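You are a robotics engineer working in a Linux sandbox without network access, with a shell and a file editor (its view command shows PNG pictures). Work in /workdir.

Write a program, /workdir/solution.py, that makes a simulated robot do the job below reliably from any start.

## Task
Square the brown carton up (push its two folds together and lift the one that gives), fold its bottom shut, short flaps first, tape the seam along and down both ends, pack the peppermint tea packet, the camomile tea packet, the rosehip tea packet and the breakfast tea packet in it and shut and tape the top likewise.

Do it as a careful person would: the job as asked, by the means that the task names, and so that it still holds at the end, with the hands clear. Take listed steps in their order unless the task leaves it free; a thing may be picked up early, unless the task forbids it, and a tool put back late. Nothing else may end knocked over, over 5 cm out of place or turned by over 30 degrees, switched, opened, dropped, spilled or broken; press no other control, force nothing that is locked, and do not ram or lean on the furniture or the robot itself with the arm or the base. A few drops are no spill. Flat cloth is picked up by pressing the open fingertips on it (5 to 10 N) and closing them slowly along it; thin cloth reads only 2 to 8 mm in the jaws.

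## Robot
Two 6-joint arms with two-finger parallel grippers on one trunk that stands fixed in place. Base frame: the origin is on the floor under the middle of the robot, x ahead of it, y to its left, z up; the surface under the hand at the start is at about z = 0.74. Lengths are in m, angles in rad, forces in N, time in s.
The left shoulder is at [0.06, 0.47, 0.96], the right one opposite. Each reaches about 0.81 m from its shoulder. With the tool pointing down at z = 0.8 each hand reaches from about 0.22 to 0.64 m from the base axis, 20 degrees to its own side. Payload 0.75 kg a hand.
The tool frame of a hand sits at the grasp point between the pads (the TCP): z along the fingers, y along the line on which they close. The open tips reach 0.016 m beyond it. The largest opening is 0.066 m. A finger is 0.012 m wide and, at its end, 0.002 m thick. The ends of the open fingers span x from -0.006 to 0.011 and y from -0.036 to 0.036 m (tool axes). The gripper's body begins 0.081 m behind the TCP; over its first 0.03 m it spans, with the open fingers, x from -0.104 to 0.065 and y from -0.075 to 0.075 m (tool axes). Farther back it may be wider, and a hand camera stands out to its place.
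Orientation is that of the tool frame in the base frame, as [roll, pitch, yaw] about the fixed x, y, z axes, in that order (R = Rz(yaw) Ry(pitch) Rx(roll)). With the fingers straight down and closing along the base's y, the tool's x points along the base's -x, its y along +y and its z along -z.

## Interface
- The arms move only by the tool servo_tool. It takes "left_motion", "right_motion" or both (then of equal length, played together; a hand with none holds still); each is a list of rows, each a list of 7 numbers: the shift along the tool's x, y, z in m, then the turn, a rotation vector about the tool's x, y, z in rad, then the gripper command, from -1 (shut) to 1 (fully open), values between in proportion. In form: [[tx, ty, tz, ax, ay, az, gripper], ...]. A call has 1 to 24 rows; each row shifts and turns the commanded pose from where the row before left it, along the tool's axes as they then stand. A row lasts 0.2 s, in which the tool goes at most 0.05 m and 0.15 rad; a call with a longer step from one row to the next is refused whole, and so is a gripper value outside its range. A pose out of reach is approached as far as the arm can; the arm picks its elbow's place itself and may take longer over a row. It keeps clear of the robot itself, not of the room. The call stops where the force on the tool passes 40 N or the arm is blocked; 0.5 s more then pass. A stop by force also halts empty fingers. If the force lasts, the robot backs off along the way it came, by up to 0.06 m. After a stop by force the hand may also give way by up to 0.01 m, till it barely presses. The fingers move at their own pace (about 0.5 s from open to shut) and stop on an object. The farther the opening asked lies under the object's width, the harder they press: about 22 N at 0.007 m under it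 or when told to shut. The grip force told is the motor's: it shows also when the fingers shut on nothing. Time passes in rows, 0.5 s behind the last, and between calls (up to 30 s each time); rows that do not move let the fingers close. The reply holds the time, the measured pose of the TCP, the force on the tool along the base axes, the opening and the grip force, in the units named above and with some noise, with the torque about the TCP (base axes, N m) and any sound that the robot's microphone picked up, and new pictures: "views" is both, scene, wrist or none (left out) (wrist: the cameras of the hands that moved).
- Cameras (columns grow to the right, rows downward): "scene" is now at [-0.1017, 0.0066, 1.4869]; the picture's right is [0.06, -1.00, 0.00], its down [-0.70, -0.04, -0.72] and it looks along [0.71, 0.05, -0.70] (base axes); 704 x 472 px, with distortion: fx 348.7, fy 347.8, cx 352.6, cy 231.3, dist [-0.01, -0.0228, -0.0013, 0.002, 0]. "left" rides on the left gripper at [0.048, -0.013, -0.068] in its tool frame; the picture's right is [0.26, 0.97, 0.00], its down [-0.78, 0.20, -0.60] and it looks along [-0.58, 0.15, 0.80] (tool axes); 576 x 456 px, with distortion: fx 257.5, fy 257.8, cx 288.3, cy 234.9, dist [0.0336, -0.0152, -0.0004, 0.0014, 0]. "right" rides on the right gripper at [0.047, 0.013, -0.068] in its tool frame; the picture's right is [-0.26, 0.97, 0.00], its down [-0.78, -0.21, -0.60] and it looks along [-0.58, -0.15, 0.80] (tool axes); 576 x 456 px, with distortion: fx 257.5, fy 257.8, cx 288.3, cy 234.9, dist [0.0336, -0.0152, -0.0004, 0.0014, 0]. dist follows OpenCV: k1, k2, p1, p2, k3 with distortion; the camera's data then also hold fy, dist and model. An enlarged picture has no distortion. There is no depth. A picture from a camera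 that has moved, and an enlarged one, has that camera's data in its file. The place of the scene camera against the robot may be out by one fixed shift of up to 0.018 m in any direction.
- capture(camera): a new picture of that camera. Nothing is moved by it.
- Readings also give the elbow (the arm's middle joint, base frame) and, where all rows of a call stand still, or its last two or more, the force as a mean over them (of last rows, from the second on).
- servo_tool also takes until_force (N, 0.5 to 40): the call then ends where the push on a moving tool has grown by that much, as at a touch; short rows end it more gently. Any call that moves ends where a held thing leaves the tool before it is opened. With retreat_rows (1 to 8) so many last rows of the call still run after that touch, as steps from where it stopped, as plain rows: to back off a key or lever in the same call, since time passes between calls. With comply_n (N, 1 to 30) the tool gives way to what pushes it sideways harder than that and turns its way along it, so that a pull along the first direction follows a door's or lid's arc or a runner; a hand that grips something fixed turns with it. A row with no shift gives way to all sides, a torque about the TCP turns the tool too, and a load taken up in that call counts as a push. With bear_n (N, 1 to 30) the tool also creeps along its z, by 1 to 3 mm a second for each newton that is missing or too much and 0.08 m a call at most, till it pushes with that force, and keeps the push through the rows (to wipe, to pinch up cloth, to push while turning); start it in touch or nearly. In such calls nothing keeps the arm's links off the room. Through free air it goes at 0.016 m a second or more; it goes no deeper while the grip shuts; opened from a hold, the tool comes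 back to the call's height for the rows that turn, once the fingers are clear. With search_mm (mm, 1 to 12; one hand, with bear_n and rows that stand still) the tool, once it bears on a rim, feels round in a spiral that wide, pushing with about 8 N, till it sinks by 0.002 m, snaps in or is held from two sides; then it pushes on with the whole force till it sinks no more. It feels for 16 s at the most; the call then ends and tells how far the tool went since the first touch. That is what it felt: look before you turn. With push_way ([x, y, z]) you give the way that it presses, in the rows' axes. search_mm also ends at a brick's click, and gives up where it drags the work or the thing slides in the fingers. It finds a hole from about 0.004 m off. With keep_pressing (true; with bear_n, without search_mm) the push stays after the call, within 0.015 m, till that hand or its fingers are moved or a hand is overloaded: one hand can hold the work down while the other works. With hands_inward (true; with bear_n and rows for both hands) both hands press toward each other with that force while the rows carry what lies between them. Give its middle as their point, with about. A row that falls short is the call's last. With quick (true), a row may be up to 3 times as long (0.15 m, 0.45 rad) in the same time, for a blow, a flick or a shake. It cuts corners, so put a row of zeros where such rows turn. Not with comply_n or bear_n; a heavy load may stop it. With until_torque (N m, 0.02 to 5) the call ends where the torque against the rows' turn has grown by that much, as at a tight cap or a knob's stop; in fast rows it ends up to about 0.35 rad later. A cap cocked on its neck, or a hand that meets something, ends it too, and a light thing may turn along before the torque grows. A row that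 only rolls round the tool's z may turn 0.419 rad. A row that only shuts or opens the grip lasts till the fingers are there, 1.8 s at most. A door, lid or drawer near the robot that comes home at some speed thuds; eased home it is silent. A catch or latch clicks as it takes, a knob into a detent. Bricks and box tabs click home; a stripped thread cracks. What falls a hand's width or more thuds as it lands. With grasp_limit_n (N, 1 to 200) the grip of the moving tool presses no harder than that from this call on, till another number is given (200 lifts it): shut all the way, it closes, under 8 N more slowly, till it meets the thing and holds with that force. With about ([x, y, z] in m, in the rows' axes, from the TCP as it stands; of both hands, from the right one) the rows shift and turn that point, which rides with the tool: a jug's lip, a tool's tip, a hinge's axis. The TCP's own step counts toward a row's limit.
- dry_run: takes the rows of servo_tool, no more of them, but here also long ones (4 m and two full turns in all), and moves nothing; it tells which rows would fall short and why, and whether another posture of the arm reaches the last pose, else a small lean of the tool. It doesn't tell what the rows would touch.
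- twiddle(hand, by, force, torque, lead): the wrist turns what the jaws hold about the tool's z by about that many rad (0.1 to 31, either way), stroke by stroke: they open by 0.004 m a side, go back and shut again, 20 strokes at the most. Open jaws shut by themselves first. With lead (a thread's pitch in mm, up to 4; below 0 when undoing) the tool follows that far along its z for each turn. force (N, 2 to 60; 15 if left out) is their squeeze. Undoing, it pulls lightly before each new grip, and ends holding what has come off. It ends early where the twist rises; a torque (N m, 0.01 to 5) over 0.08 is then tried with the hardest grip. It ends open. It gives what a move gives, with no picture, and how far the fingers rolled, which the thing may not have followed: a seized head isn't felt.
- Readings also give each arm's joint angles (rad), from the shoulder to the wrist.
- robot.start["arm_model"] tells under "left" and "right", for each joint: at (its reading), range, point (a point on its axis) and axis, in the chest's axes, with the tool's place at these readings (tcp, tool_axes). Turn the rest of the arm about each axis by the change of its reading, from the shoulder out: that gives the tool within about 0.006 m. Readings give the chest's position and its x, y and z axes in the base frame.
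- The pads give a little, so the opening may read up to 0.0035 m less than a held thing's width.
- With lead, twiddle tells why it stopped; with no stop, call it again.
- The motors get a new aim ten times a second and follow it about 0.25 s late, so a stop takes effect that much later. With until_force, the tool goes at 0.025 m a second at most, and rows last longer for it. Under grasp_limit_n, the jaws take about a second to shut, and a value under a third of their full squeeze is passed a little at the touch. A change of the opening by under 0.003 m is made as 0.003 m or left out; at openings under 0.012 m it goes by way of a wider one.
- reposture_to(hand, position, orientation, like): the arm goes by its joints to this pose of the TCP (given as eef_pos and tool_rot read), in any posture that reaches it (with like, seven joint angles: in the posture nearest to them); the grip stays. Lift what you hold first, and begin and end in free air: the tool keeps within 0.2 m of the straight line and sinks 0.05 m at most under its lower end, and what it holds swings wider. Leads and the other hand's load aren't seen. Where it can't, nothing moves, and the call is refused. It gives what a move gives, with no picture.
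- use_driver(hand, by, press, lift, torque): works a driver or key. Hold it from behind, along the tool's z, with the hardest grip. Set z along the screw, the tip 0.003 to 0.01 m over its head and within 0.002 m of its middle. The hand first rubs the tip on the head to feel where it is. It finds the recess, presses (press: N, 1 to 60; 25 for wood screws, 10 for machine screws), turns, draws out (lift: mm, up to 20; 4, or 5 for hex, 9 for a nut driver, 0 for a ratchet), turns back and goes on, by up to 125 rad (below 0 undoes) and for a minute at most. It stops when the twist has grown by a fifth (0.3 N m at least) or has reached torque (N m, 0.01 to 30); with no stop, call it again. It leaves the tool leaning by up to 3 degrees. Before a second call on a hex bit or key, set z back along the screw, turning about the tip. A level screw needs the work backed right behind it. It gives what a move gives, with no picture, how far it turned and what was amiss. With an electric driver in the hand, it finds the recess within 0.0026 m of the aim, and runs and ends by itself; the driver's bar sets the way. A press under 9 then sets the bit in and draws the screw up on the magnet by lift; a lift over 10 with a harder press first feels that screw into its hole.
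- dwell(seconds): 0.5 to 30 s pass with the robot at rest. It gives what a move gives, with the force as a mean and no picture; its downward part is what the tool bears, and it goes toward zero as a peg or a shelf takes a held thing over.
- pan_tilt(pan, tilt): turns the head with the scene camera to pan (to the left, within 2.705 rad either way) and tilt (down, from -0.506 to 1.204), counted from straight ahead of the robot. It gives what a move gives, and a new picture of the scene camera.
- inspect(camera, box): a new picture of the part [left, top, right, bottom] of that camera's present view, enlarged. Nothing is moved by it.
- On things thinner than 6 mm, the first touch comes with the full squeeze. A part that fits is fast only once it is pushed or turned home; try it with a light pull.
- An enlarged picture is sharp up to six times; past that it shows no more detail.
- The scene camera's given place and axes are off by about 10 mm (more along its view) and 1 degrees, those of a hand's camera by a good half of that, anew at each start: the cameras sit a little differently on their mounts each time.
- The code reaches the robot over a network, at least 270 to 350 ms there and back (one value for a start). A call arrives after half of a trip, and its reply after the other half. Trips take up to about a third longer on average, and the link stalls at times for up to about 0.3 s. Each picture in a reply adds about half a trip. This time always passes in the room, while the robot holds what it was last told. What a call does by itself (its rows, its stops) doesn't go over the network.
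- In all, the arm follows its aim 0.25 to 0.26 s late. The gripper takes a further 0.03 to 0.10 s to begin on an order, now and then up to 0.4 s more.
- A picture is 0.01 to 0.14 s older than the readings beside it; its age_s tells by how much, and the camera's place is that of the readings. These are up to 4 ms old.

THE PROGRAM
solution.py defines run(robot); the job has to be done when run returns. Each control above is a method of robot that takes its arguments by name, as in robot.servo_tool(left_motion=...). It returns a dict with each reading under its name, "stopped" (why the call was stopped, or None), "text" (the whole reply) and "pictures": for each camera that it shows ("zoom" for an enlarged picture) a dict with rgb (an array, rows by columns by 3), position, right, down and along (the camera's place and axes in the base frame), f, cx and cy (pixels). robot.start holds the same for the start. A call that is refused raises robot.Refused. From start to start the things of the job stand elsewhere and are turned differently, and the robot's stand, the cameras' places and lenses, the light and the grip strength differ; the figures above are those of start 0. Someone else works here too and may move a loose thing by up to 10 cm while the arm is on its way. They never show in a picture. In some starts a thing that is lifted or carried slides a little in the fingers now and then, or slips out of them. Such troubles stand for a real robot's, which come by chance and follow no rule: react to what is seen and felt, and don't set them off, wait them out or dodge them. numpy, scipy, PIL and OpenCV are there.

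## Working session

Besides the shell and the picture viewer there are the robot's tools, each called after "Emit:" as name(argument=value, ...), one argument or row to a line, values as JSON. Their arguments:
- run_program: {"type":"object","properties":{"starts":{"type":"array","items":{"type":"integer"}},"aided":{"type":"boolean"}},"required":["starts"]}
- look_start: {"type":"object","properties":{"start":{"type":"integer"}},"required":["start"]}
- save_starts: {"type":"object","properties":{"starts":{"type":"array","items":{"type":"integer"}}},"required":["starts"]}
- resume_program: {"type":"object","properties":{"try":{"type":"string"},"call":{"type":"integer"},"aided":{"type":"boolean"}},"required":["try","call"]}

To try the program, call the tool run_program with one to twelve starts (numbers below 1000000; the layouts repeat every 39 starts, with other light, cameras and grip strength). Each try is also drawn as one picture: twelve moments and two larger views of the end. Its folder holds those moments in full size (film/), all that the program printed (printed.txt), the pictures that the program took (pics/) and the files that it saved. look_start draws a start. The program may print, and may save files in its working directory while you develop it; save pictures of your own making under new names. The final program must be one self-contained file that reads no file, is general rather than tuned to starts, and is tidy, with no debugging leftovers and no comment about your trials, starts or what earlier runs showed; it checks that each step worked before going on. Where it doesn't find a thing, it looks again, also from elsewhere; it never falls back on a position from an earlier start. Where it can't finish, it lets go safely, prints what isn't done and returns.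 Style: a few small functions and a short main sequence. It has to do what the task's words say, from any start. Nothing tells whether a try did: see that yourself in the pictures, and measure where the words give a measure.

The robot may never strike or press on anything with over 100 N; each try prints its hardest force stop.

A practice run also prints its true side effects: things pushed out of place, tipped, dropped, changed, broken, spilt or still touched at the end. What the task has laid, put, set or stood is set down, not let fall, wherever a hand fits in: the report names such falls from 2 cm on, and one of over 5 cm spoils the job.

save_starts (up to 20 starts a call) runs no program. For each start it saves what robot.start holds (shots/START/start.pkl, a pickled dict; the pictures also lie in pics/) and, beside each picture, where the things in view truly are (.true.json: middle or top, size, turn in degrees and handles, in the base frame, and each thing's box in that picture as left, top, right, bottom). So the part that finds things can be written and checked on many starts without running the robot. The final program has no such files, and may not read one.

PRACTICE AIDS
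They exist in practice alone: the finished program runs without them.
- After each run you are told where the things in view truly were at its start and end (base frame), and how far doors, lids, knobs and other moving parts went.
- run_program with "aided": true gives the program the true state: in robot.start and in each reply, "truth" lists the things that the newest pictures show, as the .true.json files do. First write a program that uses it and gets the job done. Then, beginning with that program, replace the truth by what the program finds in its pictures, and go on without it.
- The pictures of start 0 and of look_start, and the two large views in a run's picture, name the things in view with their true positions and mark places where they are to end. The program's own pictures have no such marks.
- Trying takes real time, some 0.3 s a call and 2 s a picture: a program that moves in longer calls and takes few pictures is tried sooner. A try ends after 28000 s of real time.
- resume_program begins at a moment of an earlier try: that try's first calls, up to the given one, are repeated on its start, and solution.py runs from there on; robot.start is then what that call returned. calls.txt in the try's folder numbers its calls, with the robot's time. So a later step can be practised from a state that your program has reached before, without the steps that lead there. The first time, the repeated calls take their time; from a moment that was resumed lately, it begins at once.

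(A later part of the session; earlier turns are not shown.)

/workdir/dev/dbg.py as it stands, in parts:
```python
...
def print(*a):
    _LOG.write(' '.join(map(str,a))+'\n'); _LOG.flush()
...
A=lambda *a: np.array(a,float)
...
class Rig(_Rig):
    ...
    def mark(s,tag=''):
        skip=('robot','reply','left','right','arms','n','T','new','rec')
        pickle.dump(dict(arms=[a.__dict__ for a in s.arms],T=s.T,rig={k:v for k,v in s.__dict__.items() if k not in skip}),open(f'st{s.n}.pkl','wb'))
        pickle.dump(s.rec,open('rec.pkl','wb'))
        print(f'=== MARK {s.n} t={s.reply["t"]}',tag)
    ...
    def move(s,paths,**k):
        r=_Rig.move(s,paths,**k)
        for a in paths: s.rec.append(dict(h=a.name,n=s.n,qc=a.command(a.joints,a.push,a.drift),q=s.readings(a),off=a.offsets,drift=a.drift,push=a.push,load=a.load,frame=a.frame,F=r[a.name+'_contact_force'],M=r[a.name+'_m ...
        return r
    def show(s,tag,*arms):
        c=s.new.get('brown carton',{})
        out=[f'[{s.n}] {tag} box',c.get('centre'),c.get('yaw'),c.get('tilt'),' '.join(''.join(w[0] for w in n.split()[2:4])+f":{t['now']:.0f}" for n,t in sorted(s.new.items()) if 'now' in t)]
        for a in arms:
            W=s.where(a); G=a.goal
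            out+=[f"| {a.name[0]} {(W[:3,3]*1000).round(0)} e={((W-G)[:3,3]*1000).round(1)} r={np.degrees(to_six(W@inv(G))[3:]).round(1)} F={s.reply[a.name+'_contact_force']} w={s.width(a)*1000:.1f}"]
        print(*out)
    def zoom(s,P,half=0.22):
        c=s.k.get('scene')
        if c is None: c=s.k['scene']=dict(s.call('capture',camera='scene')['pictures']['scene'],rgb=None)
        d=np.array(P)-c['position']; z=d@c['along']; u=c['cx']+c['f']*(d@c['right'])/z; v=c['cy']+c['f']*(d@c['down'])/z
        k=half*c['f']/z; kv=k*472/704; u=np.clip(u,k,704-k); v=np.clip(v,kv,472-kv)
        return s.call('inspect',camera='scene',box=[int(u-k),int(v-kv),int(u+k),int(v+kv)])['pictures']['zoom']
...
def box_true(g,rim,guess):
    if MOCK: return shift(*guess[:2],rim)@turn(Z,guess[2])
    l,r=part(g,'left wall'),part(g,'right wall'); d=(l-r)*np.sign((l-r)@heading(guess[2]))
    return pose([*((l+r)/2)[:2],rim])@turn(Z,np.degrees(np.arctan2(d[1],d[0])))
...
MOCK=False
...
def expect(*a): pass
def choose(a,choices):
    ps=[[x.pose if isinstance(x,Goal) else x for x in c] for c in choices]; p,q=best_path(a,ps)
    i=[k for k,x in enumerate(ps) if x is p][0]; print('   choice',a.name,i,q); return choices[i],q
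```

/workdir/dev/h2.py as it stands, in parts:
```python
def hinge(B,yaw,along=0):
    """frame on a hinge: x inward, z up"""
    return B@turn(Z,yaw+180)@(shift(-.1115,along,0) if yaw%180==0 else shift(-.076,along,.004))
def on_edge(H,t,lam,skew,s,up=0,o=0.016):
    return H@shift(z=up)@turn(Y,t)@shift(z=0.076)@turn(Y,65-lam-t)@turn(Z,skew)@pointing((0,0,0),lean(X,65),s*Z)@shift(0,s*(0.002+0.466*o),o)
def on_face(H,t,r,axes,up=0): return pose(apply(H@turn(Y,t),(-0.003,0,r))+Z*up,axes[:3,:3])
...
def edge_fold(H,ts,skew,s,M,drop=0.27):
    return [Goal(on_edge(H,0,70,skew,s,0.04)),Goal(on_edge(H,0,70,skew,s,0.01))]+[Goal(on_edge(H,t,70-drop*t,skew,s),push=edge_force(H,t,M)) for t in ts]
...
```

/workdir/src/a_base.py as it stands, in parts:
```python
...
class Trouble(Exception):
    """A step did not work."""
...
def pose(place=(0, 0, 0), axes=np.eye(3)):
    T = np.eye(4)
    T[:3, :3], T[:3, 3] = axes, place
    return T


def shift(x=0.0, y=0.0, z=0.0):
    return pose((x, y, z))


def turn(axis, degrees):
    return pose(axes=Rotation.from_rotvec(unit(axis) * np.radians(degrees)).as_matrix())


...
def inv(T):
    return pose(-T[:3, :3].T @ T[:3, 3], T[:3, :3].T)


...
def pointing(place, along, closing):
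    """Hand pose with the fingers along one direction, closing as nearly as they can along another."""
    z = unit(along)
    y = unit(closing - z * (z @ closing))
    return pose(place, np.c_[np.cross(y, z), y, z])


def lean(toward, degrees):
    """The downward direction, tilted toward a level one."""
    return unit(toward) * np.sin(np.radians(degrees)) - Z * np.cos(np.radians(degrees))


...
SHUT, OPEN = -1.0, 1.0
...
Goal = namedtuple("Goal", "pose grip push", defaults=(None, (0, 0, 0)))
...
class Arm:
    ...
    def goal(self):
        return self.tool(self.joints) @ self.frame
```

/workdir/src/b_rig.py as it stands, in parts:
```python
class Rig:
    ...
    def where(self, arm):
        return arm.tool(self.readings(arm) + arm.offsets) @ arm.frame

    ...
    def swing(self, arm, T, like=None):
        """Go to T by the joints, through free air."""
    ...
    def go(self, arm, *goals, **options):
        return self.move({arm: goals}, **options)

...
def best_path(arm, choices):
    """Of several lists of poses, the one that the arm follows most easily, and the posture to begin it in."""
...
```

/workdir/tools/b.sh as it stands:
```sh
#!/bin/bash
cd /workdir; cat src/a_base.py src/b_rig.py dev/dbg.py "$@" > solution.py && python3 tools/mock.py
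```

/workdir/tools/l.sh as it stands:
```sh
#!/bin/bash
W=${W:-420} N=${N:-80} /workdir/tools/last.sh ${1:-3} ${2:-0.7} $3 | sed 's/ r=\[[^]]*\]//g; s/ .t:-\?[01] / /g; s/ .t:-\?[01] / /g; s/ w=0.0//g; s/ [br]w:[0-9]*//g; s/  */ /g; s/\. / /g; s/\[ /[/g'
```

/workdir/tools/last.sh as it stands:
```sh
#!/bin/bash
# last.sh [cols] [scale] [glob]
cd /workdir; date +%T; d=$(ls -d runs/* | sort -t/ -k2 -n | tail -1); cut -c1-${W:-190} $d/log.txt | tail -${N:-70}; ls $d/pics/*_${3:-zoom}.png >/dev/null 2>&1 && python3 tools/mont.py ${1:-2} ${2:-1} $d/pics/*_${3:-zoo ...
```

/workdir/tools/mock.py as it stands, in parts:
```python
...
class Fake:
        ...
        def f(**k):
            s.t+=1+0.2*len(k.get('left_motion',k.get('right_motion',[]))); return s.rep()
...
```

Emit:
resume_program(
  try="018_start28",
  call=44,
  aided=true,
)

```text
start 28: the program crashed; ended at 161 s after 33 calls; force stops 0; side effects: tea carton is still touched; tea carton left bottom is still touched; tea carton front bottom is still touched; picture: runs/030_start28/film.png
truly, at the start (base frame, m): brown carton middle [0.438, -0.094, 0.742], turned -89.0 degrees; peppermint tea packet middle [0.347, 0.184, 0.759], turned -4.0 degrees; brown carton inside top [0.396, -0.094, 0.818], turned -89.0 degrees; camomile tea packet middle [0.47, 0.312, 0.759], turned -43.0 degrees; rosehip tea packet middle [0.492, 0.157, 0.759], turned 72.0 degrees; breakfast tea packet middle [0.655, 0.24, 0.759], turned -165.0 degrees; brown carton left bottom flap middle [0.355, -0.06, 0.748], turned to 0.0 degrees (shut 90.0, open 0.0); brown carton front bottom flap middle [0.352, -0.095, 0.742], turned to 0.0 degrees (shut 90.0, open 0.0); brown carton left wall middle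 [0.438, -0.058, 0.748], turned to 2.0 degrees (shut 90.0, open 0.0); brown carton back bottom flap middle [0.355, -0.245, 0.751], turned to 0.0 degrees (shut 90.0, open 0.0); brown carton back wall middle [0.442, -0.243, 0.751], turned to 178.0 degrees (shut 90.0, open 0.0); brown carton left top flap middle [0.52, -0.057, 0.748], turned to 0.0 degrees (shut 90.0, open 0.0); brown carton front top flap middle [0.525, -0.092, 0.742], turned to 0.0 degrees (shut 90.0, open 0.0); brown carton back top flap middle [0.528, -0.242, 0.751], turned to 0.0 degrees (shut 90.0, open 0.0)
truly, at the end (base frame, m): brown carton middle [0.396, -0.163, 0.921], turned 126.0 degrees; peppermint tea packet middle [0.347, 0.184, 0.759], turned -4.0 degrees; brown carton inside top [0.324, -0.211, 0.938], turned 126.0 degrees; camomile tea packet middle [0.47, 0.312, 0.759], turned -43.0 degrees; rosehip tea packet middle [0.5, 0.158, 0.759], turned 79.0 degrees; breakfast tea packet middle [0.655, 0.24, 0.759], turned -165.0 degrees; brown carton front bottom flap middle [0.353, -0.175, 0.993], turned to 26.7 degrees (shut 90.0, open 0.0); brown carton left bottom flap middle [0.365, -0.271, 0.957], turned to 86.4 degrees (shut 90.0, open 0.0); brown carton right wall middle [0.276, -0.122, 0.875], turned to 90.8 degrees (shut 90.0, open 0.0); brown carton left wall middle [0.404, -0.3, 0.922], turned to 90.8 degrees (shut 90.0, open 0.0); brown carton right bottom flap middle [0.281, -0.153, 0.927], turned to 85.5 degrees (shut 90.0, open 0.0); brown carton right top flap middle [0.307, -0.12, 0.798], turned to -0.7 degrees (shut 90.0, open 0.0); brown carton front top flap middle [0.428, -0.162, 0.841], turned to -0.7 degrees (shut 90.0, open 0.0); brown carton back bottom flap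 middle [0.252, -0.261, 0.956], turned to -1.3 degrees (shut 90.0, open 0.0); brown carton left top flap middle [0.435, -0.298, 0.845], turned to 0.0 degrees (shut 90.0, open 0.0); brown carton back wall middle [0.285, -0.259, 0.876], turned to 89.2 degrees (shut 90.0, open 0.0)
truly, parts that move: brown carton left bottom flap turns from 90 (shut) to 0 (open) degrees: 0 at the start, 0 to 88.9 on the way, 86.4 at the end; brown carton front bottom flap turns from 90 (shut) to 0 (open) degrees: 0 at the start, -1.5 to 48.4 on the way, 26.7 at the end; brown carton left wall turns from 90 (shut) to 0 (open) degrees: 2 at the start, 2 to 92.5 on the way, 90.8 at the end; brown carton back bottom flap turns from 90 (shut) to 0 (open) degrees: 0 at the start, -1.5 to 0 on the way, -1.3 at the end; brown carton back wall turns from 90 (shut) to 0 (open) degrees: 178 at the start, 87.4 to 178 on the way, 89.2 at the end; brown carton left top flap turns from 90 (shut) to 0 (open) degrees: 0 at the start, 0 to 0 on the way, 0 at the end; brown carton front top flap turns from 90 (shut) to 0 (open) degrees: 0 at the start, -0.7 to 1.8 on the way, -0.7 at the end; brown carton back top flap turns from 90 (shut) to 0 (open) degrees: 0 at the start, -0.2 to 1.1 on the way, 0.6 at the end
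Traceback (most recent call last):
  File "solution.py", line 171, in call
    reply = getattr(self.robot, control)(**arguments)
Refused: it found no way there; nothing moved

During handling of the above exception, another exception occurred:

Traceback (most recent call last):
  File "solution.py", line 418, in run
    P,q=choose(R,[edge_fold(H2,(0,15,35,55,75,89),0,s,0.3,0.1) for s in (1,-1)]); g.go(R,Goal(R.goal,SHUT)); g.swing(R,P[0].pose,q); g.go(R,*P[1:],speed=0.05); g.show('second',R); expect(g,B,(90,90,90,90)); g.zoom(B[:3,3]); g.mark()
                                                                                                             ~~~~~~~^^^^^^^^^^^^^^^
  File "solution.py", line 198, in swing
    reply = self.call("reposture_to", hand=arm.name, position=aim[:3, 3].tolist(), like=np.insert(command, 2, 0).tolist(),
  File "solution.py", line 327, in call
    r=_Rig.call(s,control,**k); s.n+=1; s.note(r)
  File "solution.py", line 173, in call
    raise Trouble(f"{control} was refused: {refusal}")
<run_path>.Trouble: reposture_to was refused: it found no way there; nothing moved
```

```bash
cd /workdir && tools/l.sh 3 0.6
```

```text
02:50:48
[49] away box [0.437, -0.11, 0.864] 130.0 90 bb:0 fb:1 lb:0 lw:82 rb:-0 | r [319 -338 1038.] e=[0.3 2.5 2.5] F=[3.5, 1.8, 2.1]
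 choice right 0 [0.195 0.648 1.131 1.085 1.966 -0.401]
[52] fold box [0.434, -0.106, 0.864] 128.0 90 bb:0 fb:-2 lb:77 lw:87 rb:-0 | r [390 -158 926.] e=[-0.3 1.5 1.7] F=[1.5, 0.5, 5.3]
[54] out box [0.433, -0.106, 0.864] 128.0 90 bb:0 fb:-2 lb:39 lw:87 rb:-0 | r [418 -191 1017.] e=[-0.4 -0.3 -0.7] F=[0.1, 0.7, -3.5]
 choice left 0 [1.244 0.266 1.763 -1.819 0.344 0.389]
[56] fold box [0.433, -0.106, 0.864] 128.0 90 bb:-2 fb:-2 lb:39 lw:87 rb:77 | l [362 -131 927.] e=[-3 -1.8 2.3] F=[-2.3, 4.7, 3.8]
[58] out box [0.433, -0.104, 0.864] 128.0 90 bb:-2 fb:-2 lb:39 lw:87 rb:39 | l [340 -97 1014.] e=[1.5 -0.9 -3.4] F=[3.7, -5.3, -1.2]
=== MARK 58 t=124.2 
 choice right 0 [0.548 0.677 0.668 0.178 1.817 1.48 ]
 choice left 0 [1.215 0.393 1.333 -0.324 0.736 2.06 ]
[62] held box [0.433, -0.103, 0.864] 128.0 90 bb:-2 fb:-2 lb:88 lw:87 rb:90 | l [329 -100 912.] e=[-1.5 0.3 0.6] F=[-0.9, -0.1, 5.2] | r [469 -146 913.] e=[1.5 -2.5 1.1] F=[1.3, -0.5, 4.5] w=38.1
=== MARK 63 t=134.3 
[64] pinch box [0.429, -0.103, 0.864] 126.0 90 bb:-1 fb:0 lb:82 lw:91 rb:91 | l [333 -98 911.] e=[2.4 2.3 -0.7] F=[0.2, 0.1, 4.4] | r [471 -141 912.] e=[-1.6 -2 0.1] F=[-8.0, -6.1, 0.6] w=3.0
[65] tilt box [0.428, -0.101, 0.864] 126.0 90 bb:-1 fb:12 lb:84 lw:92 rb:91 | r [471 -139 912.] e=[-2.1 -0.1 0.1] F=[4.6, 3.6, 8.5] w=3.7
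[66] tilt box [0.428, -0.101, 0.864] 126.0 90 bb:-1 fb:26 lb:86 lw:92 rb:91 | r [470 -139 911.] e=[-2.7 -0.2 -0.7] F=[3.9, 3.8, 8.1] w=3.7
[67] tilt box [0.429, -0.1, 0.864] 126.0 90 bb:-1 fb:42 ft:2 lb:88 lw:92 rb:92 | r [470 -137 914.] e=[-2.3 1.9 1.7] F=[0.5, 2.8, 7.5] w=4.1
=== MARK 68 t=142.4 
[69] left off box [0.429, -0.1, 0.864] 126.0 90 bb:-1 fb:43 ft:2 lb:88 lw:92 rb:88 | l [297 -60 968.] e=[-0 -0.5 -3.1] F=[3.1, -7.1, -0.9]
[71] left on box [0.429, -0.1, 0.864] 126.0 90 bb:-1 fb:48 ft:2 lb:88 lw:92 rb:89 | l [373 -67 951.] e=[2.9 4.1 -2 ] F=[-1.0, 1.3, 6.2]
[73] right off box [0.405, -0.153, 0.93] 119.0 117 bb:-1 fb:21 lb:84 lw:91 rb:86 | r [422 -203 982.] e=[-0.1 1.3 -2.5] F=[4.3, 1.7, -2.0] w=12.9
[75] left down box [0.395, -0.164, 0.92] 125.0 107 bb:-1 fb:19 lb:85 lw:91 rb:86 | l [358 -75 899.] e=[2.5 6.9 -16.1] F=[1.0, -0.3, 3.8]
=== MARK 75 t=154.8 
 choice right 1 [0.594 -0.697 2.69 -0.403 -0.08 -1.18 ]
```

View /tmp/m.png

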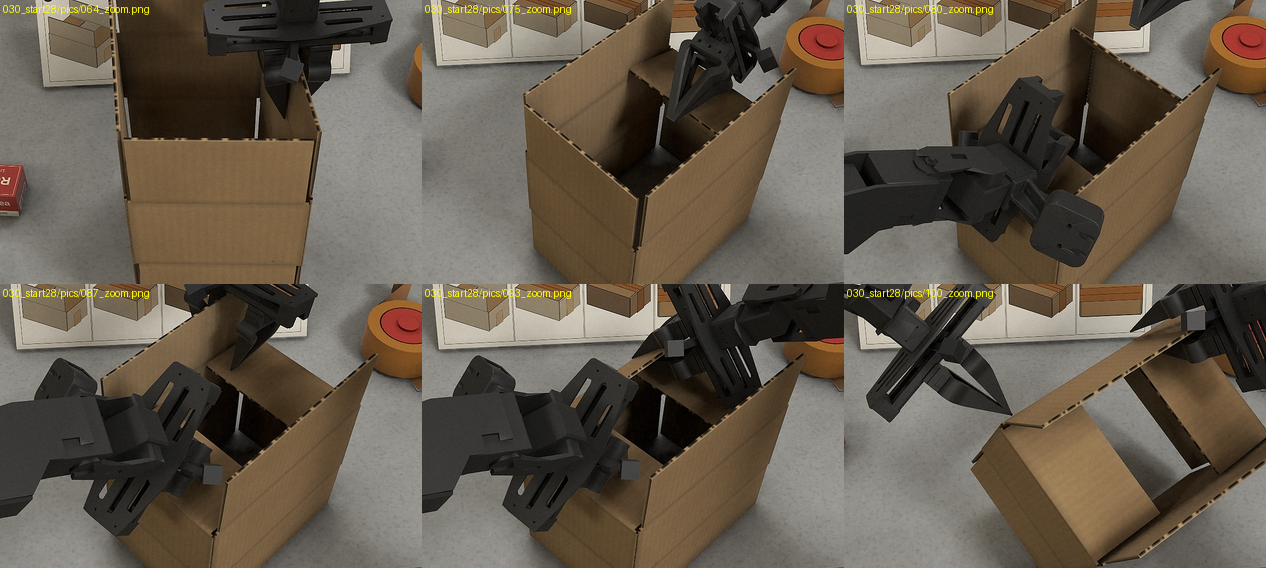

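```bash
cd /workdir
python3 - <<'E'
s=open('/workdir/dev/h2.py').read()
open('/workdir/dev/hlib.py','w').write(s[:s.index('def run')])
E
cat > dev/h3.py <<'E'
def run(robot):
    g=Rig(robot,('030_start28',68)); L,R=g.arms; S=(0.375,-0.14,-52)
    B=box_true(g,0.908,S); H1=hinge(B,90)
    g.go(L,L.goal@shift(z=-0.12),speed=0.08)
    g.go(R,Goal(H1@turn(Y,-26)@inv(H1)@R.goal,SHUT,(0,0,-3)),rate=0.3); g.show('back',R)
    g.go(R,Goal(shift(z=0.003)@R.goal,-0.3),rest=2); g.go(R,R.goal@shift(z=-0.1),speed=0.08,views='scene'); g.show('right off',R); g.zoom(B[:3,3]); g.mark()
    B=box_true(g,0.908,S); H2=hinge(B,270,-0.06); H1=hinge(B,90,0.01); print(H1[:3,3],H2[:3,3])
    P,q=choose(R,[edge_fold(H2,(0,15,35,55,80),0,s,0.3,0.1)+[Goal(on_edge(H2,t,62,0,s,up)) for t,up in ((60,0),(42,0.003),(28,0.03))] for s in (1,-1)])
    g.go(R,Goal(pose(-B[:3,1]*0.12+Z*0.02)@R.goal,SHUT)); g.swing(R,P[0].pose,q); g.go(R,*P[1:7],speed=0.05); g.show('second',R); g.go(R,*P[7:],speed=0.05); g.show('out',R)
    ax=pointing(Z,lean(B[:3,1],35),R.goal[:3,1])
    g.go(R,*[Goal(on_face(H2,t,0.05,ax,up),push=(0,0,-f)) for t,up,f in ((20,0.03,0),(40,0.003,0),(55,0,2.5),(75,0,5),(90,0,8))],speed=0.05); g.show('face',R)
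    P,q=choose(L,[[Goal(on_edge(H1,20,68,0,s,up)) for up in (0.04,0.01)]+[Goal(on_edge(H1,t,70-0.08*t,0,s),push=(0,0,-f)) for t,f in ((21,6),(35,7),(55,5),(75,4.2),(89,10))] for s in (1,-1)])
    g.swing(L,P[0].pose,q); g.go(L,*P[1:],speed=0.05); g.show('first',L); expect(g,B,(90,90,90,90)); g.zoom(B[:3,3])
    g.go(R,R.goal@shift(z=-0.1),speed=0.08,views='scene'); g.show('right off',L); g.zoom(B[:3,3]); g.mark()
E
tools/b.sh dev/hlib.py dev/h3.py; grep -v box /tmp/mock/log.txt
```

```text
Traceback (most recent call last):
  File "/workdir/tools/mock.py", line 40, in <module>
    try: run(Fake()); builtins.print('mock ok')
  File "/workdir/solution.py", line 405, in run
    P,q=choose(L,[[Goal(on_edge(H1,20,68,0,s,up)) for up in (0.04,0.01)]+[Goal(on_edge(H1,t,70-0.08*t,0,s),push=(0,0,-f)) for t,f in ((21,6),(35,7),(55,5),(75,4.2),(89,10))] for s in (1,-1)])
  File "/workdir/solution.py", line 383, in choose
    ps=[[x.pose if isinstance(x,Goal) else x for x in c] for c in choices]; p,q=best_path(a,ps)
  File "/workdir/solution.py", line 297, in best_path
    raise Trouble(f"the {arm.name} arm finds no way to {choices[0][-1][:3, 3].round(3)}")
Trouble: the left arm finds no way to [ 0.367 -0.159  0.914]

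=== MARK 73 t=10 
[ 0.441 -0.101  0.912] [ 0.352 -0.234  0.912]
   choice right 1 [ 0.695 -0.417  2.524  0.161 -0.189 -1.718]
```

```bash
cd /workdir && python3 - <<'E'
s=open('dev/h3.py').read()
s=s.replace("""    B=box_true(g,0.908,S); H2=""","""    B=box_true(g,0.912,S); S=(0.38,-0.04,-25)
    T=B@pointing([0,-0.076,-0.009],-Z,Y); E=shift(S[0],S[1],0.912)@turn(Z,S[2])@inv(B)@T
    p,q=best_path(R,[[W@turn(Z,r) for W in (shift(z=0.12)@T,T,shift(z=0.015)@T,shift(z=0.015)@E,shift(z=0.002)@E,shift(z=0.12)@E)] for r in (0,180)][:1])
    g.go(L,shift(y=0.12)@L.goal); g.go(R,shift(z=0.02)@R.goal,Goal(p[0],-0.1),rest=1); g.go(R,p[1],speed=0.08); g.go(R,Goal(p[1],SHUT),rest=2); g.show('grip',R)
    g.go(R,*p[2:5],speed=0.08,rate=0.5); g.go(R,Goal(p[4],-0.2),rest=2); g.go(R,p[5],views='scene'); g.show('yawed',R); g.mark()
    B=box_true(g,0.908,S); H2=""")
s=s.replace("pose(-B[:3,1]*0.12+Z*0.02)","pose(-B[:3,1]*0.04+Z*0.02)")
open('dev/h3.py','w').write(s)
E
tools/b.sh dev/hlib.py dev/h3.py; grep -v box /tmp/mock/log.txt
```

```text
line [411] move {'arms': 34}
expect  (90, 90, 90, 90) {'l body wall+y': 4, 'l body flap+y': 4, 'l finger flap+y': 0}
line [412] move {'arms': 41}
mock ok
=== MARK 73 t=10 
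=== MARK 80 t=24 
[0.421 0.025 0.912] [ 0.402 -0.134  0.912]
   choice right 1 [ 0.568 -0.009  2.124 -1.341 -0.545 -0.481]
   choice left 1 [ 0.619  0.652  1.104  1.217  1.334 -0.107]
=== MARK 90 t=48 
```

Emit:
resume_program(
  try="030_start28",
  call=68,
  aided=true,
)

```text
start 28: the program crashed; ended at 168 s after 14 calls; force stops 0; side effects: tea carton right is still touched; tea carton front bottom is still touched; picture: runs/031_start28/film.png
truly, at the start (base frame, m): brown carton middle [0.438, -0.094, 0.742], turned -89.0 degrees; peppermint tea packet middle [0.347, 0.184, 0.759], turned -4.0 degrees; brown carton inside top [0.396, -0.094, 0.818], turned -89.0 degrees; camomile tea packet middle [0.47, 0.312, 0.759], turned -43.0 degrees; rosehip tea packet middle [0.492, 0.157, 0.759], turned 72.0 degrees; breakfast tea packet middle [0.655, 0.24, 0.759], turned -165.0 degrees; brown carton left bottom flap middle [0.355, -0.06, 0.748], turned to 0.0 degrees (shut 90.0, open 0.0); brown carton front bottom flap middle [0.352, -0.095, 0.742], turned to 0.0 degrees (shut 90.0, open 0.0); brown carton left wall middle [0.438, -0.058, 0.748], turned to 2.0 degrees (shut 90.0, open 0.0); brown carton back bottom flap middle [0.355, -0.245, 0.751], turned to 0.0 degrees (shut 90.0, open 0.0); brown carton back wall middle [0.442, -0.243, 0.751], turned to 178.0 degrees (shut 90.0, open 0.0); brown carton left top flap middle [0.52, -0.057, 0.748], turned to 0.0 degrees (shut 90.0, open 0.0); brown carton front top flap middle [0.525, -0.092, 0.742], turned to 0.0 degrees (shut 90.0, open 0.0); brown carton back top flap middle [0.528, -0.242, 0.751], turned to 0.0 degrees (shut 90.0, open 0.0)
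truly, at the end (base frame, m): brown carton middle [0.305, -0.104, 0.919], turned 152.0 degrees; peppermint tea packet middle [0.347, 0.184, 0.759], turned -4.0 degrees; brown carton inside top [0.261, -0.178, 0.934], turned 152.0 degrees; camomile tea packet middle [0.47, 0.312, 0.759], turned -43.0 degrees; rosehip tea packet middle [0.5, 0.158, 0.759], turned 79.0 degrees; breakfast tea packet middle [0.655, 0.24, 0.759], turned -165.0 degrees; brown carton front bottom flap middle [0.275, -0.11, 0.999], turned to -12.1 degrees (shut 90.0, open 0.0); brown carton left bottom flap middle [0.328, -0.225, 0.986], turned to 46.7 degrees (shut 90.0, open 0.0); brown carton right bottom flap middle [0.191, -0.146, 0.937], turned to 53.1 degrees (shut 90.0, open 0.0); brown carton left wall middle [0.38, -0.224, 0.93], turned to 96.2 degrees (shut 90.0, open 0.0); brown carton back bottom flap middle [0.23, -0.261, 0.956], turned to -3.4 degrees (shut 90.0, open 0.0); brown carton back wall middle [0.264, -0.246, 0.878], turned to 83.8 degrees (shut 90.0, open 0.0); brown carton front top flap middle [0.339, -0.09, 0.841], turned to -1.2 degrees (shut 90.0, open 0.0); brown carton right wall middle [0.189, -0.126, 0.866], turned to 96.2 degrees (shut 90.0, open 0.0); brown carton left top flap middle [0.412, -0.212, 0.856], turned to -1.2 degrees (shut 90.0, open 0.0); brown carton right top flap middle [0.227, -0.115, 0.794], turned to 9.4 degrees (shut 90.0, open 0.0)
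truly, parts that move: brown carton left bottom flap turns from 90 (shut) to 0 (open) degrees: 0 at the start, 0 to 88.9 on the way, 46.7 at the end; brown carton front bottom flap turns from 90 (shut) to 0 (open) degrees: 0 at the start, -20.6 to 42.7 on the way, -12.1 at the end; brown carton left wall turns from 90 (shut) to 0 (open) degrees: 2 at the start, 2 to 96.2 on the way, 96.2 at the end; brown carton back bottom flap turns from 90 (shut) to 0 (open) degrees: 0 at the start, -13.1 to 0 on the way, -3.4 at the end; brown carton back wall turns from 90 (shut) to 0 (open) degrees: 178 at the start, 83.8 to 178 on the way, 83.8 at the end; brown carton left top flap turns from 90 (shut) to 0 (open) degrees: 0 at the start, -3.5 to 0 on the way, -1.2 at the end; brown carton front top flap turns from 90 (shut) to 0 (open) degrees: 0 at the start, -3 to 2.8 on the way, -1.2 at the end; brown carton back top flap turns from 90 (shut) to 0 (open) degrees: 0 at the start, -16.7 to 7.4 on the way, -4.7 at the end
Traceback (most recent call last):
  File "solution.py", line 171, in call
    reply = getattr(self.robot, control)(**arguments)
Refused: it found no way there; nothing moved

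During handling of the above exception, another exception occurred:

Traceback (most recent call last):
  File "solution.py", line 407, in run
    g.go(R,Goal(pose(-B[:3,1]*0.04+Z*0.02)@R.goal,SHUT)); g.swing(R,P[0].pose,q); g.go(R,*P[1:7],speed=0.05); g.show('second',R); g.go(R,*P[7:],speed=0.05); g.show('out',R)
                                                          ~~~~~~~^^^^^^^^^^^^^^^
  File "solution.py", line 198, in swing
    reply = self.call("reposture_to", hand=arm.name, position=aim[:3, 3].tolist(), like=np.insert(command, 2, 0).tolist(),
  File "solution.py", line 327, in call
    r=_Rig.call(s,control,**k); s.n+=1; s.note(r)
  File "solution.py", line 173, in call
    raise Trouble(f"{control} was refused: {refusal}")
<run_path>.Trouble: reposture_to was refused: it found no way there; nothing moved
```

```bash
cd /workdir && tools/l.sh 4 0.5
```

```text
02:54:21
[70] back box [0.43, -0.099, 0.864] 126.0 90 bb:-1 fb:23 ft:3 lb:85 lw:92 rb:87 | r [472 -138 913.] e=[-0.3 1 2.6] F=[-4.9, -3.9, 3.9] w=2.6
[72] right off box [0.417, -0.136, 0.948] 125.0 105 bb:-1 fb:12 lb:83 lw:92 rb:86 | r [454 -177 1001.] e=[-1.1 -0.5 -3.8] F=[-0.1, 0.4, -4.3] w=23.7
=== MARK 73 t=151.3 
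[77] grip box [0.323, -0.178, 0.877] 90.0 107 bb:-8 fb:-19 lb:82 lt:-3 lw:93 rb:53 rt:23 | r [327 -223 926.] e=[22.6 -2.5 22.7] F=[8.8, 0.2, 29.2] w=20.7
[80] yawed box [0.336, -0.085, 0.92] 123.0 104 bb:-2 bt:-5 fb:-11 lb:51 lw:94 rb:53 | r [349 -111 1018.] e=[1 -1.9 -4.7] F=[0.3, 0.7, -3.3] w=26.3
=== MARK 80 t=166.5 
[0.355 -0.096 0.912] [0.258 -0.224 0.912]
 choice right 0 [1.251 -0.594 2.638 1.504 -0.603 0.333]
```

View /tmp/m.png

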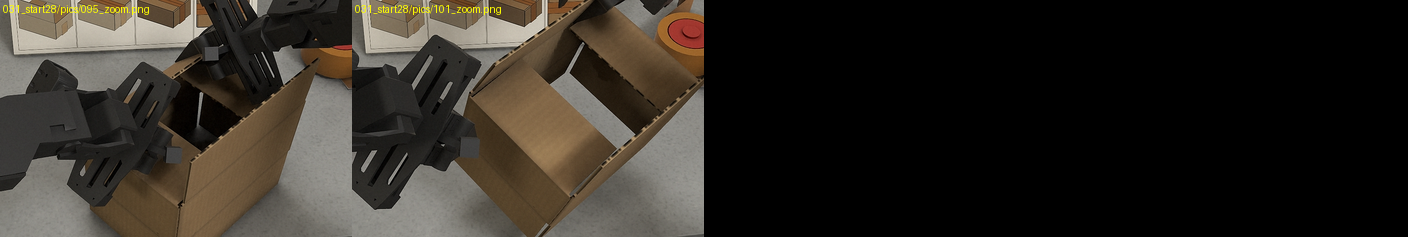

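```bash
cd /workdir
cat >> dev/hlib.py <<'E'
def transfer(g,S0,S1,rim=0.912):
    R=g.right; B=box_true(g,rim,S0)
    T=B@pointing([0,-0.076,-0.009],-Z,Y); E=shift(S1[0],S1[1],rim)@turn(Z,S1[2])@inv(B)@T
    p,q=choose(R,[[W@turn(Z,r) for W in (shift(z=0.11)@T,T,shift(z=0.015)@T,shift(z=0.015)@E,shift(z=0.002)@E,shift(z=0.11)@E)] for r in (0,180)])
    g.swing(R,p[0],q); g.go(R,Goal(p[0],-0.1),rest=1); g.go(R,p[1],speed=0.08); g.go(R,Goal(p[1],SHUT),rest=2); g.show('grip',R)
    g.go(R,*p[2:5],speed=0.08,rate=0.5); g.go(R,Goal(p[4],-0.2),rest=2); g.go(R,p[5],views='scene'); g.show('yawed',R)
def sane(g):
    if not MOCK and abs(g.T['brown carton']['tilt']-90)>6: g.zoom(A(0.38,-0.06,0.9)); raise Trouble('box tilted')
def guarded(f):
    def run(robot):
        try: f(robot)
        except Trouble as e:
            print('TROUBLE',e)
            if MOCK: raise
    return run
E
cat > dev/h3.py <<'E'
@guarded
def run(robot):
    g=Rig(robot,('030_start28',58)); L,R=g.arms; S=(0.38,-0.045,-25)
    g.go(L,shift(0,0.12,0.03)@L.goal); transfer(g,(0.375,-0.14,-52),S); g.mark()
    B=box_true(g,0.908,S); HR,HL,H1=hinge(B,0,0.035),hinge(B,180,0),hinge(B,90,-0.045)
    ts=((20,0.03),(35,0.002),(55,0),(75,0),(90,0),(98,0)); F=lambda t,f:(0,0,-np.clip((t-39)/40,0,1)*f)
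    ax=B@pointing(Z,-Z,X)
    PR,q=choose(R,[[Goal(on_face(HR,t,0.068,ax,up)@shift(y=-0.034),OPEN,F(t,2.9)) for t,up in ts]]); g.swing(R,PR[0].pose,q)
    PL,q=choose(L,[[Goal(on_face(HL,min(t,94),0.045,B@pointing(Z,lean(X,50),s*Z),up),SHUT,F(t,4.4)) for t,up in ts] for s in (1,-1)]); g.swing(L,PL[0].pose,q)
    g.move({R:PR[:1],L:PL[:1]},rest=2); g.move({R:PR[1:],L:PL[1:]},speed=0.05); g.show('held',L,R); expect(g,B,(98,94,0,0)); g.zoom(B[:3,3]); g.mark()
    g.go(L,shift(z=0.015)@L.goal,speed=0.03); g.show('left up',L,R); g.go(L,L.goal@shift(z=-0.12),speed=0.08); g.show('left off',R); g.zoom(B[:3,3]); sane(g)
    lf=lambda t: A(min(2,t/5) if t<20 else 0,0,-min(12,3.95/np.sin(np.radians(max(t,1)))))
    long_fold=lambda H,ts,s:[Goal(on_edge(H,0,70,0,s,up)) for up in (0.04,0.01)]+[Goal(on_edge(H,t,70-0.08*t,0,s),push=H[:3,:3]@lf(t)) for t in ts]
    P1,q=choose(L,[long_fold(H1,(0,10,20,33,45,60,75,89),s) for s in (1,-1)])
    g.swing(L,P1[0].pose,q); g.go(L,*P1[1:6],speed=0.04); g.show('tilt',L,R); expect(g,B,(98,86,33,0)); g.zoom(B[:3,3]); sane(g)
    g.go(R,shift(z=0.11)@R.goal,speed=0.08); g.go(L,P1[6],speed=0.04); g.show('right off',L); sane(g); g.mark()
    H2=hinge(B,270,-0.05)
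    P,q=choose(R,[long_fold(H2,(0,10,20,35,55,80),s)+[Goal(on_edge(H2,t,63,0,s,up)) for t,up in ((60,0),(42,0.003),(28,0.03))] for s in (1,-1)])
    g.go(R,Goal(pose(-B[:3,1]*0.06+Z*0.02)@R.goal,SHUT)); g.swing(R,P[0].pose,q); g.go(R,*P[1:8],speed=0.05); g.show('second',R); g.go(R,*P[8:],speed=0.05); g.show('out',R); sane(g)
    ax=pointing(Z,lean(B[:3,1],45),R.goal[:3,1])
    g.go(R,*[Goal(on_face(H2,t,0.05,ax,up),push=(0,0,-f)) for t,up,f in ((20,0.03,0),(40,0.003,0),(55,0,2.5),(75,0,5),(90,0,8))],speed=0.05); g.show('face',R)
    g.go(L,*P1[7:],Goal(P1[-1].pose,push=(0,0,-11)),speed=0.05); g.show('first',L); expect(g,B,(90,90,90,90)); g.zoom(B[:3,3])
    g.go(R,R.goal@shift(z=-0.1),speed=0.08,views='scene'); g.show('right off',L); g.zoom(B[:3,3]); g.mark()
E
tools/b.sh dev/hlib.py dev/h3.py; grep -v box /tmp/mock/log.txt
```

```text
line [404, 418] move {'arms': 20}
line [404, 419] move {'arms': 24}
line [404, 419] move {'arms': 34}
line [404, 423] swing {'arms': 31}
line [404, 423] move {'arms': 19}
line [404, 424] move {'arms': 20}
line [404, 424] move {'arms': 44}
expect  (90, 90, 90, 90) {'l body wall+y': 4, 'l body flap+y': 4, 'l finger flap+y': 0}
mock ok
   choice right 0 [0.838 0.076 1.581 0.    1.485 1.745]
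=== MARK 66 t=14 
   choice right 0 [0.802 0.591 0.837 0.    1.714 2.809]
   choice left 0 [ 1.374  0.258  1.706 -0.973  0.843 -0.078]
=== MARK 71 t=22 
   choice left 1 [ 0.589  0.452  1.453  1.282  1.321 -0.271]
=== MARK 79 t=37 
   choice right 1 [ 0.582 -0.033  2.153 -1.321 -0.534 -0.496]
=== MARK 88 t=59 
```

Emit:
resume_program(
  try="030_start28",
  call=58,
  aided=true,
)

```text
start 28: the program ran to its end; ended at 182 s after 26 calls; force stops 1, the hardest at 42 N; side effects: tea carton back bottom is still touched; tea carton front bottom is still touched; picture: runs/032_start28/film.png
truly, at the start (base frame, m): brown carton middle [0.438, -0.094, 0.742], turned -89.0 degrees; peppermint tea packet middle [0.347, 0.184, 0.759], turned -4.0 degrees; brown carton inside top [0.396, -0.094, 0.818], turned -89.0 degrees; camomile tea packet middle [0.47, 0.312, 0.759], turned -43.0 degrees; rosehip tea packet middle [0.492, 0.157, 0.759], turned 72.0 degrees; breakfast tea packet middle [0.655, 0.24, 0.759], turned -165.0 degrees; brown carton left bottom flap middle [0.355, -0.06, 0.748], turned to 0.0 degrees (shut 90.0, open 0.0); brown carton front bottom flap middle [0.352, -0.095, 0.742], turned to 0.0 degrees (shut 90.0, open 0.0); brown carton left wall middle [0.438, -0.058, 0.748], turned to 2.0 degrees (shut 90.0, open 0.0); brown carton back bottom flap middle [0.355, -0.245, 0.751], turned to 0.0 degrees (shut 90.0, open 0.0); brown carton back wall middle [0.442, -0.243, 0.751], turned to 178.0 degrees (shut 90.0, open 0.0); brown carton left top flap middle [0.52, -0.057, 0.748], turned to 0.0 degrees (shut 90.0, open 0.0); brown carton front top flap middle [0.525, -0.092, 0.742], turned to 0.0 degrees (shut 90.0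, open 0.0); brown carton back top flap middle [0.528, -0.242, 0.751], turned to 0.0 degrees (shut 90.0, open 0.0)
truly, at the end (base frame, m): brown carton middle [0.423, 0.008, 0.862], turned 151.0 degrees; peppermint tea packet middle [0.347, 0.184, 0.759], turned -4.0 degrees; brown carton inside top [0.386, -0.057, 0.907], turned 151.0 degrees; camomile tea packet middle [0.47, 0.312, 0.759], turned -43.0 degrees; rosehip tea packet middle [0.5, 0.158, 0.759], turned 79.0 degrees; breakfast tea packet middle [0.655, 0.24, 0.759], turned -165.0 degrees; brown carton right bottom flap middle [0.314, -0.016, 0.934], turned to 50.1 degrees (shut 90.0, open 0.0); brown carton left bottom flap middle [0.456, -0.095, 0.929], turned to 58.7 degrees (shut 90.0, open 0.0); brown carton back bottom flap middle [0.35, -0.121, 0.955], turned to 1.4 degrees (shut 90.0, open 0.0); brown carton front bottom flap middle [0.424, 0.011, 0.948], turned to 1.3 degrees (shut 90.0, open 0.0); brown carton back wall middle [0.347, -0.125, 0.869], turned to 90.3 degrees (shut 90.0, open 0.0); brown carton right wall middle [0.287, -0.004, 0.865], turned to 89.7 degrees (shut 90.0, open 0.0); brown carton left wall middle [0.483, -0.113, 0.865], turned to 89.7 degrees (shut 90.0, open 0.0); brown carton left top flap middle [0.48, -0.116, 0.783], turned to 1.2 degrees (shut 90.0, open 0.0); brown carton right top flap middle [0.286, -0.007, 0.783], turned to 0.2 degrees (shut 90.0, open 0.0); brown carton back top flap middle [0.345, -0.129, 0.782], turned to -0.3 degrees (shut 90.0, open 0.0)
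truly, parts that move: brown carton left bottom flap turns from 90 (shut) to 0 (open) degrees: 0 at the start, 0 to 99.3 on the way, 58.7 at the end; brown carton front bottom flap turns from 90 (shut) to 0 (open) degrees: 0 at the start, -1.5 to 7.2 on the way, 1.3 at the end; brown carton left wall turns from 90 (shut) to 0 (open) degrees: 2 at the start, 2 to 89.9 on the way, 89.7 at the end; brown carton back bottom flap turns from 90 (shut) to 0 (open) degrees: 0 at the start, -1.5 to 1.4 on the way, 1.4 at the end; brown carton back wall turns from 90 (shut) to 0 (open) degrees: 178 at the start, 90.1 to 178 on the way, 90.3 at the end; brown carton left top flap turns from 90 (shut) to 0 (open) degrees: 0 at the start, 0 to 1.5 on the way, 1.2 at the end; brown carton front top flap turns from 90 (shut) to 0 (open) degrees: 0 at the start, -9.6 to 18.7 on the way, 10.1 at the end; brown carton back top flap turns from 90 (shut) to 0 (open) degrees: 0 at the start, -0.3 to 18.9 on the way, -0.3 at the end
```

```bash
cd /workdir && tools/l.sh 3 0.55
```

```text
02:58:49
 choice right 0 [0.826 0.076 1.581 0 1.485 1.715]
[63] grip box [0.433, -0.103, 0.864] 128.0 90 bb:-2 fb:-1 lb:39 lw:87 rb:39 | r [318 -189 904.] e=[-0.4 1.4 0.5] F=[3.3, 2.4, 7.1] w=2.6
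[66] yawed box [0.419, 0.012, 0.864] 154.0 90 bb:-1 fb:-1 lb:39 lw:85 rb:39 | r [347 -115 1010.] e=[-1.3 -1.4 -3.1] F=[0.2, -0.5, -3.5] w=26.6
=== MARK 66 t=139.1 
 choice right 0 [0.792 0.594 0.831 0 1.717 2.804]
 choice left 0 [1.362 0.266 1.694 -0.969 0.833 -0.094]
[70] held box [0.418, 0.013, 0.864] 153.0 90 bb:-2 fb:-2 lb:97 lw:88 rb:97 | l [324 -20 906.] e=[-0.4 0 -1.9] F=[-0.6, 1.8, 4.9] | r [385 -87 904.] e=[6.4 -3.2 2.9] F=[2.6, 0.7, 5.0] w=65.9
=== MARK 71 t=148.1 
[72] left up box [0.418, 0.012, 0.864] 153.0 90 bb:-2 fb:-2 lb:98 lw:88 rb:75 | l [324 -21 923.] e=[-0.3 -1.6 0.5] F=[-0.9, 0.4, -1.7] | r [385 -87 903.] e=[6.4 -3.1 1.6] F=[2.4, 0.7, 3.9] w=65.9
[73] left off box [0.418, 0.012, 0.864] 153.0 90 bb:-2 fb:-2 lb:98 lw:87 rb:50 | r [384 -87 903.] e=[6.1 -3.6 1 ] F=[1.7, 0.5, 5.0] w=65.9
 choice left 1 [0.588 0.474 1.417 1.277 1.331 -0.259]
[76] tilt box [0.413, -0.009, 0.863] 152.0 90 bb:-1 bt:13 fb:7 ft:-8 lb:99 lw:87 rb:50 | l [358 -8 988.] e=[7.6 5.7 10.1] F=[-4.3, 10.0, 13.5] | r [381 -87 899.] e=[2.9 -3.2 -2.2] F=[0.9, 0.8, 2.3] w=65.1
[79] right off box [0.41, -0.019, 0.863] 152.0 91 bb:-1 bt:19 fb:7 ft:-10 lb:99 lw:87 rb:50 | l [355 -21 987.] e=[9.2 4.6 19.5] F=[-3.6, 9.2, 16.8]
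=== MARK 79 t=164.3 
 choice right 1 [0.569 -0.03 2.149 -1.329 -0.54 -0.491]
[82] second box [0.43, 0.016, 0.86] 153.0 89 bb:1 fb:7 ft:19 lb:87 lt:2 lw:88 rb:50 | r [445 -48 983.] e=[8.1 5.8 56.5] F=[-12.6, -12.3, 35.5]
[83] out box [0.42, 0.003, 0.863] 151.0 90 bb:-1 fb:4 ft:10 lb:59 lw:90 rb:50 | r [420 -90 1008.] e=[-0.4 -0.8 -2.2] F=[-0.6, 0.5, -3.4]
 [84] >> ['stops so far: 1, the hardest at 42 N', 'stopped in row 15 (right hand): the force on the tool passed its limit at 42 N (the readings are from after the stop); the commanded pose is now the measured one']
TROUBLE a move was stopped: stopped in row 15 (right hand): the force on the tool passed its limit at 42 N (the readings are from after the stop); the commanded pose is now the measured one
```

View /tmp/m.png

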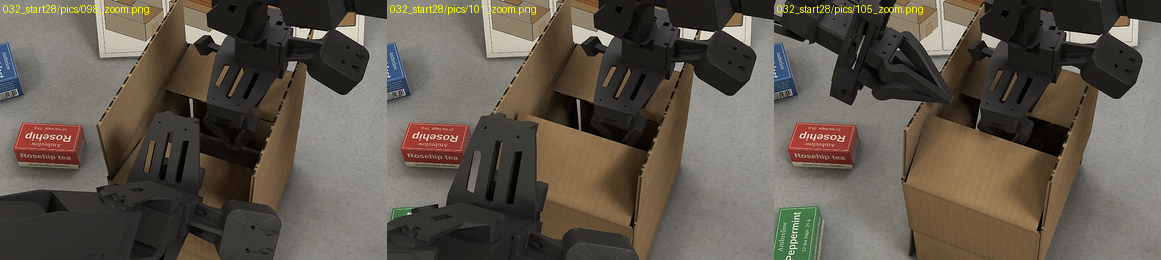

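```bash
cd /workdir && python3 - <<'E'
s=open('dev/h3.py').read()
a=s.index("    g=Rig"); b=s.index("    g.go(L,shift(z=0.015)")
s=s[:a]+"""    g=Rig(robot,('032_start28',71)); L,R=g.arms; S=(0.38,-0.045,-25)
    B=box_true(g,0.908,S); H1=hinge(B,90,-0.045); T=B@pointing([0,-0.035,-0.010],-Z,X)
    g.go(R,Goal(T,push=-3*B[:3,0]-3*Z),Goal(T,push=-4*Z),speed=0.03); g.show('slid',L,R)
"""+s[b:]
s=s.replace("g.show('left off',R); g.zoom(B[:3,3]); sane(g)","g.show('left off',R); g.zoom(B[:3,3]); sane(g); g.mark()")
open('dev/h3.py','w').write(s)
s=open('dev/hlib.py').read()
s=s.replace("def sane(g):\n","def sane(g):\n    for a in g.arms:\n        if np.linalg.norm((g.where(a)-a.goal)[:3,3])>0.014: raise Trouble('hand off its goal')\n")
open('dev/hlib.py','w').write(s)
E
tools/b.sh dev/hlib.py dev/h3.py | tail -1
```

```text
mock ok
```

Emit:
resume_program(
  try="032_start28",
  call=71,
  aided=true,
)

```text
start 28: the program ran to its end; ended at 188 s after 18 calls; force stops 0; side effects: tea carton back bottom is still touched; tea carton front bottom is still touched; picture: runs/033_start28/film.png
truly, at the start (base frame, m): brown carton middle [0.438, -0.094, 0.742], turned -89.0 degrees; peppermint tea packet middle [0.347, 0.184, 0.759], turned -4.0 degrees; brown carton inside top [0.396, -0.094, 0.818], turned -89.0 degrees; camomile tea packet middle [0.47, 0.312, 0.759], turned -43.0 degrees; rosehip tea packet middle [0.492, 0.157, 0.759], turned 72.0 degrees; breakfast tea packet middle [0.655, 0.24, 0.759], turned -165.0 degrees; brown carton left bottom flap middle [0.355, -0.06, 0.748], turned to 0.0 degrees (shut 90.0, open 0.0); brown carton front bottom flap middle [0.352, -0.095, 0.742], turned to 0.0 degrees (shut 90.0,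 open 0.0); brown carton left wall middle [0.438, -0.058, 0.748], turned to 2.0 degrees (shut 90.0, open 0.0); brown carton back bottom flap middle [0.355, -0.245, 0.751], turned to 0.0 degrees (shut 90.0, open 0.0); brown carton back wall middle [0.442, -0.243, 0.751], turned to 178.0 degrees (shut 90.0, open 0.0); brown carton left top flap middle [0.52, -0.057, 0.748], turned to 0.0 degrees (shut 90.0, open 0.0); brown carton front top flap middle [0.525, -0.092, 0.742], turned to 0.0 degrees (shut 90.0, open 0.0); brown carton back top flap middle [0.528, -0.242, 0.751], turned to 0.0 degrees (shut 90.0, open 0.0)
truly, at the end (base frame, m): brown carton middle [0.416, 0.011, 0.864], turned 152.0 degrees; peppermint tea packet middle [0.347, 0.184, 0.759], turned -4.0 degrees; brown carton inside top [0.38, -0.057, 0.906], turned 152.0 degrees; camomile tea packet middle [0.47, 0.312, 0.759], turned -43.0 degrees; rosehip tea packet middle [0.5, 0.158, 0.759], turned 79.0 degrees; breakfast tea packet middle [0.655, 0.24, 0.759], turned -165.0 degrees; brown carton right bottom flap middle [0.315, -0.023, 0.908], turned to 90.0 degrees (shut 90.0, open 0.0); brown carton back bottom flap middle [0.362, -0.091, 0.912], turned to 90.3 degrees (shut 90.0, open 0.0); brown carton front bottom flap middle [0.398, -0.023, 0.913], turned to 88.7 degrees (shut 90.0, open 0.0); brown carton right wall middle [0.281, -0.005, 0.864], turned to 89.9 degrees (shut 90.0, open 0.0); brown carton back wall middle [0.345, -0.125, 0.864], turned to 90.1 degrees (shut 90.0, open 0.0); brown carton left bottom flap middle [0.446, -0.091, 0.908], turned to 90.0 degrees (shut 90.0, open 0.0); brown carton right top flap middle [0.281, -0.005, 0.781], turned to -0.0 degrees (shut 90.0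, open 0.0); brown carton back top flap middle [0.345, -0.124, 0.778], turned to 2.0 degrees (shut 90.0, open 0.0); brown carton left wall middle [0.479, -0.109, 0.864], turned to 89.9 degrees (shut 90.0, open 0.0); brown carton front top flap middle [0.416, 0.011, 0.778], turned to -0.0 degrees (shut 90.0, open 0.0)
truly, parts that move: brown carton left bottom flap turns from 90 (shut) to 0 (open) degrees: 0 at the start, 0 to 97.3 on the way, 90 at the end; brown carton front bottom flap turns from 90 (shut) to 0 (open) degrees: 0 at the start, -1.5 to 88.7 on the way, 88.7 at the end; brown carton left wall turns from 90 (shut) to 0 (open) degrees: 2 at the start, 2 to 89.9 on the way, 89.9 at the end; brown carton back bottom flap turns from 90 (shut) to 0 (open) degrees: 0 at the start, -1.5 to 90.3 on the way, 90.3 at the end; brown carton back wall turns from 90 (shut) to 0 (open) degrees: 178 at the start, 90.1 to 178 on the way, 90.1 at the end; brown carton left top flap turns from 90 (shut) to 0 (open) degrees: 0 at the start, 0 to 0 on the way, 0 at the end; brown carton front top flap turns from 90 (shut) to 0 (open) degrees: 0 at the start, -0.9 to 1.3 on the way, -0 at the end; brown carton back top flap turns from 90 (shut) to 0 (open) degrees: 0 at the start, 0 to 2.8 on the way, 2 at the end
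```

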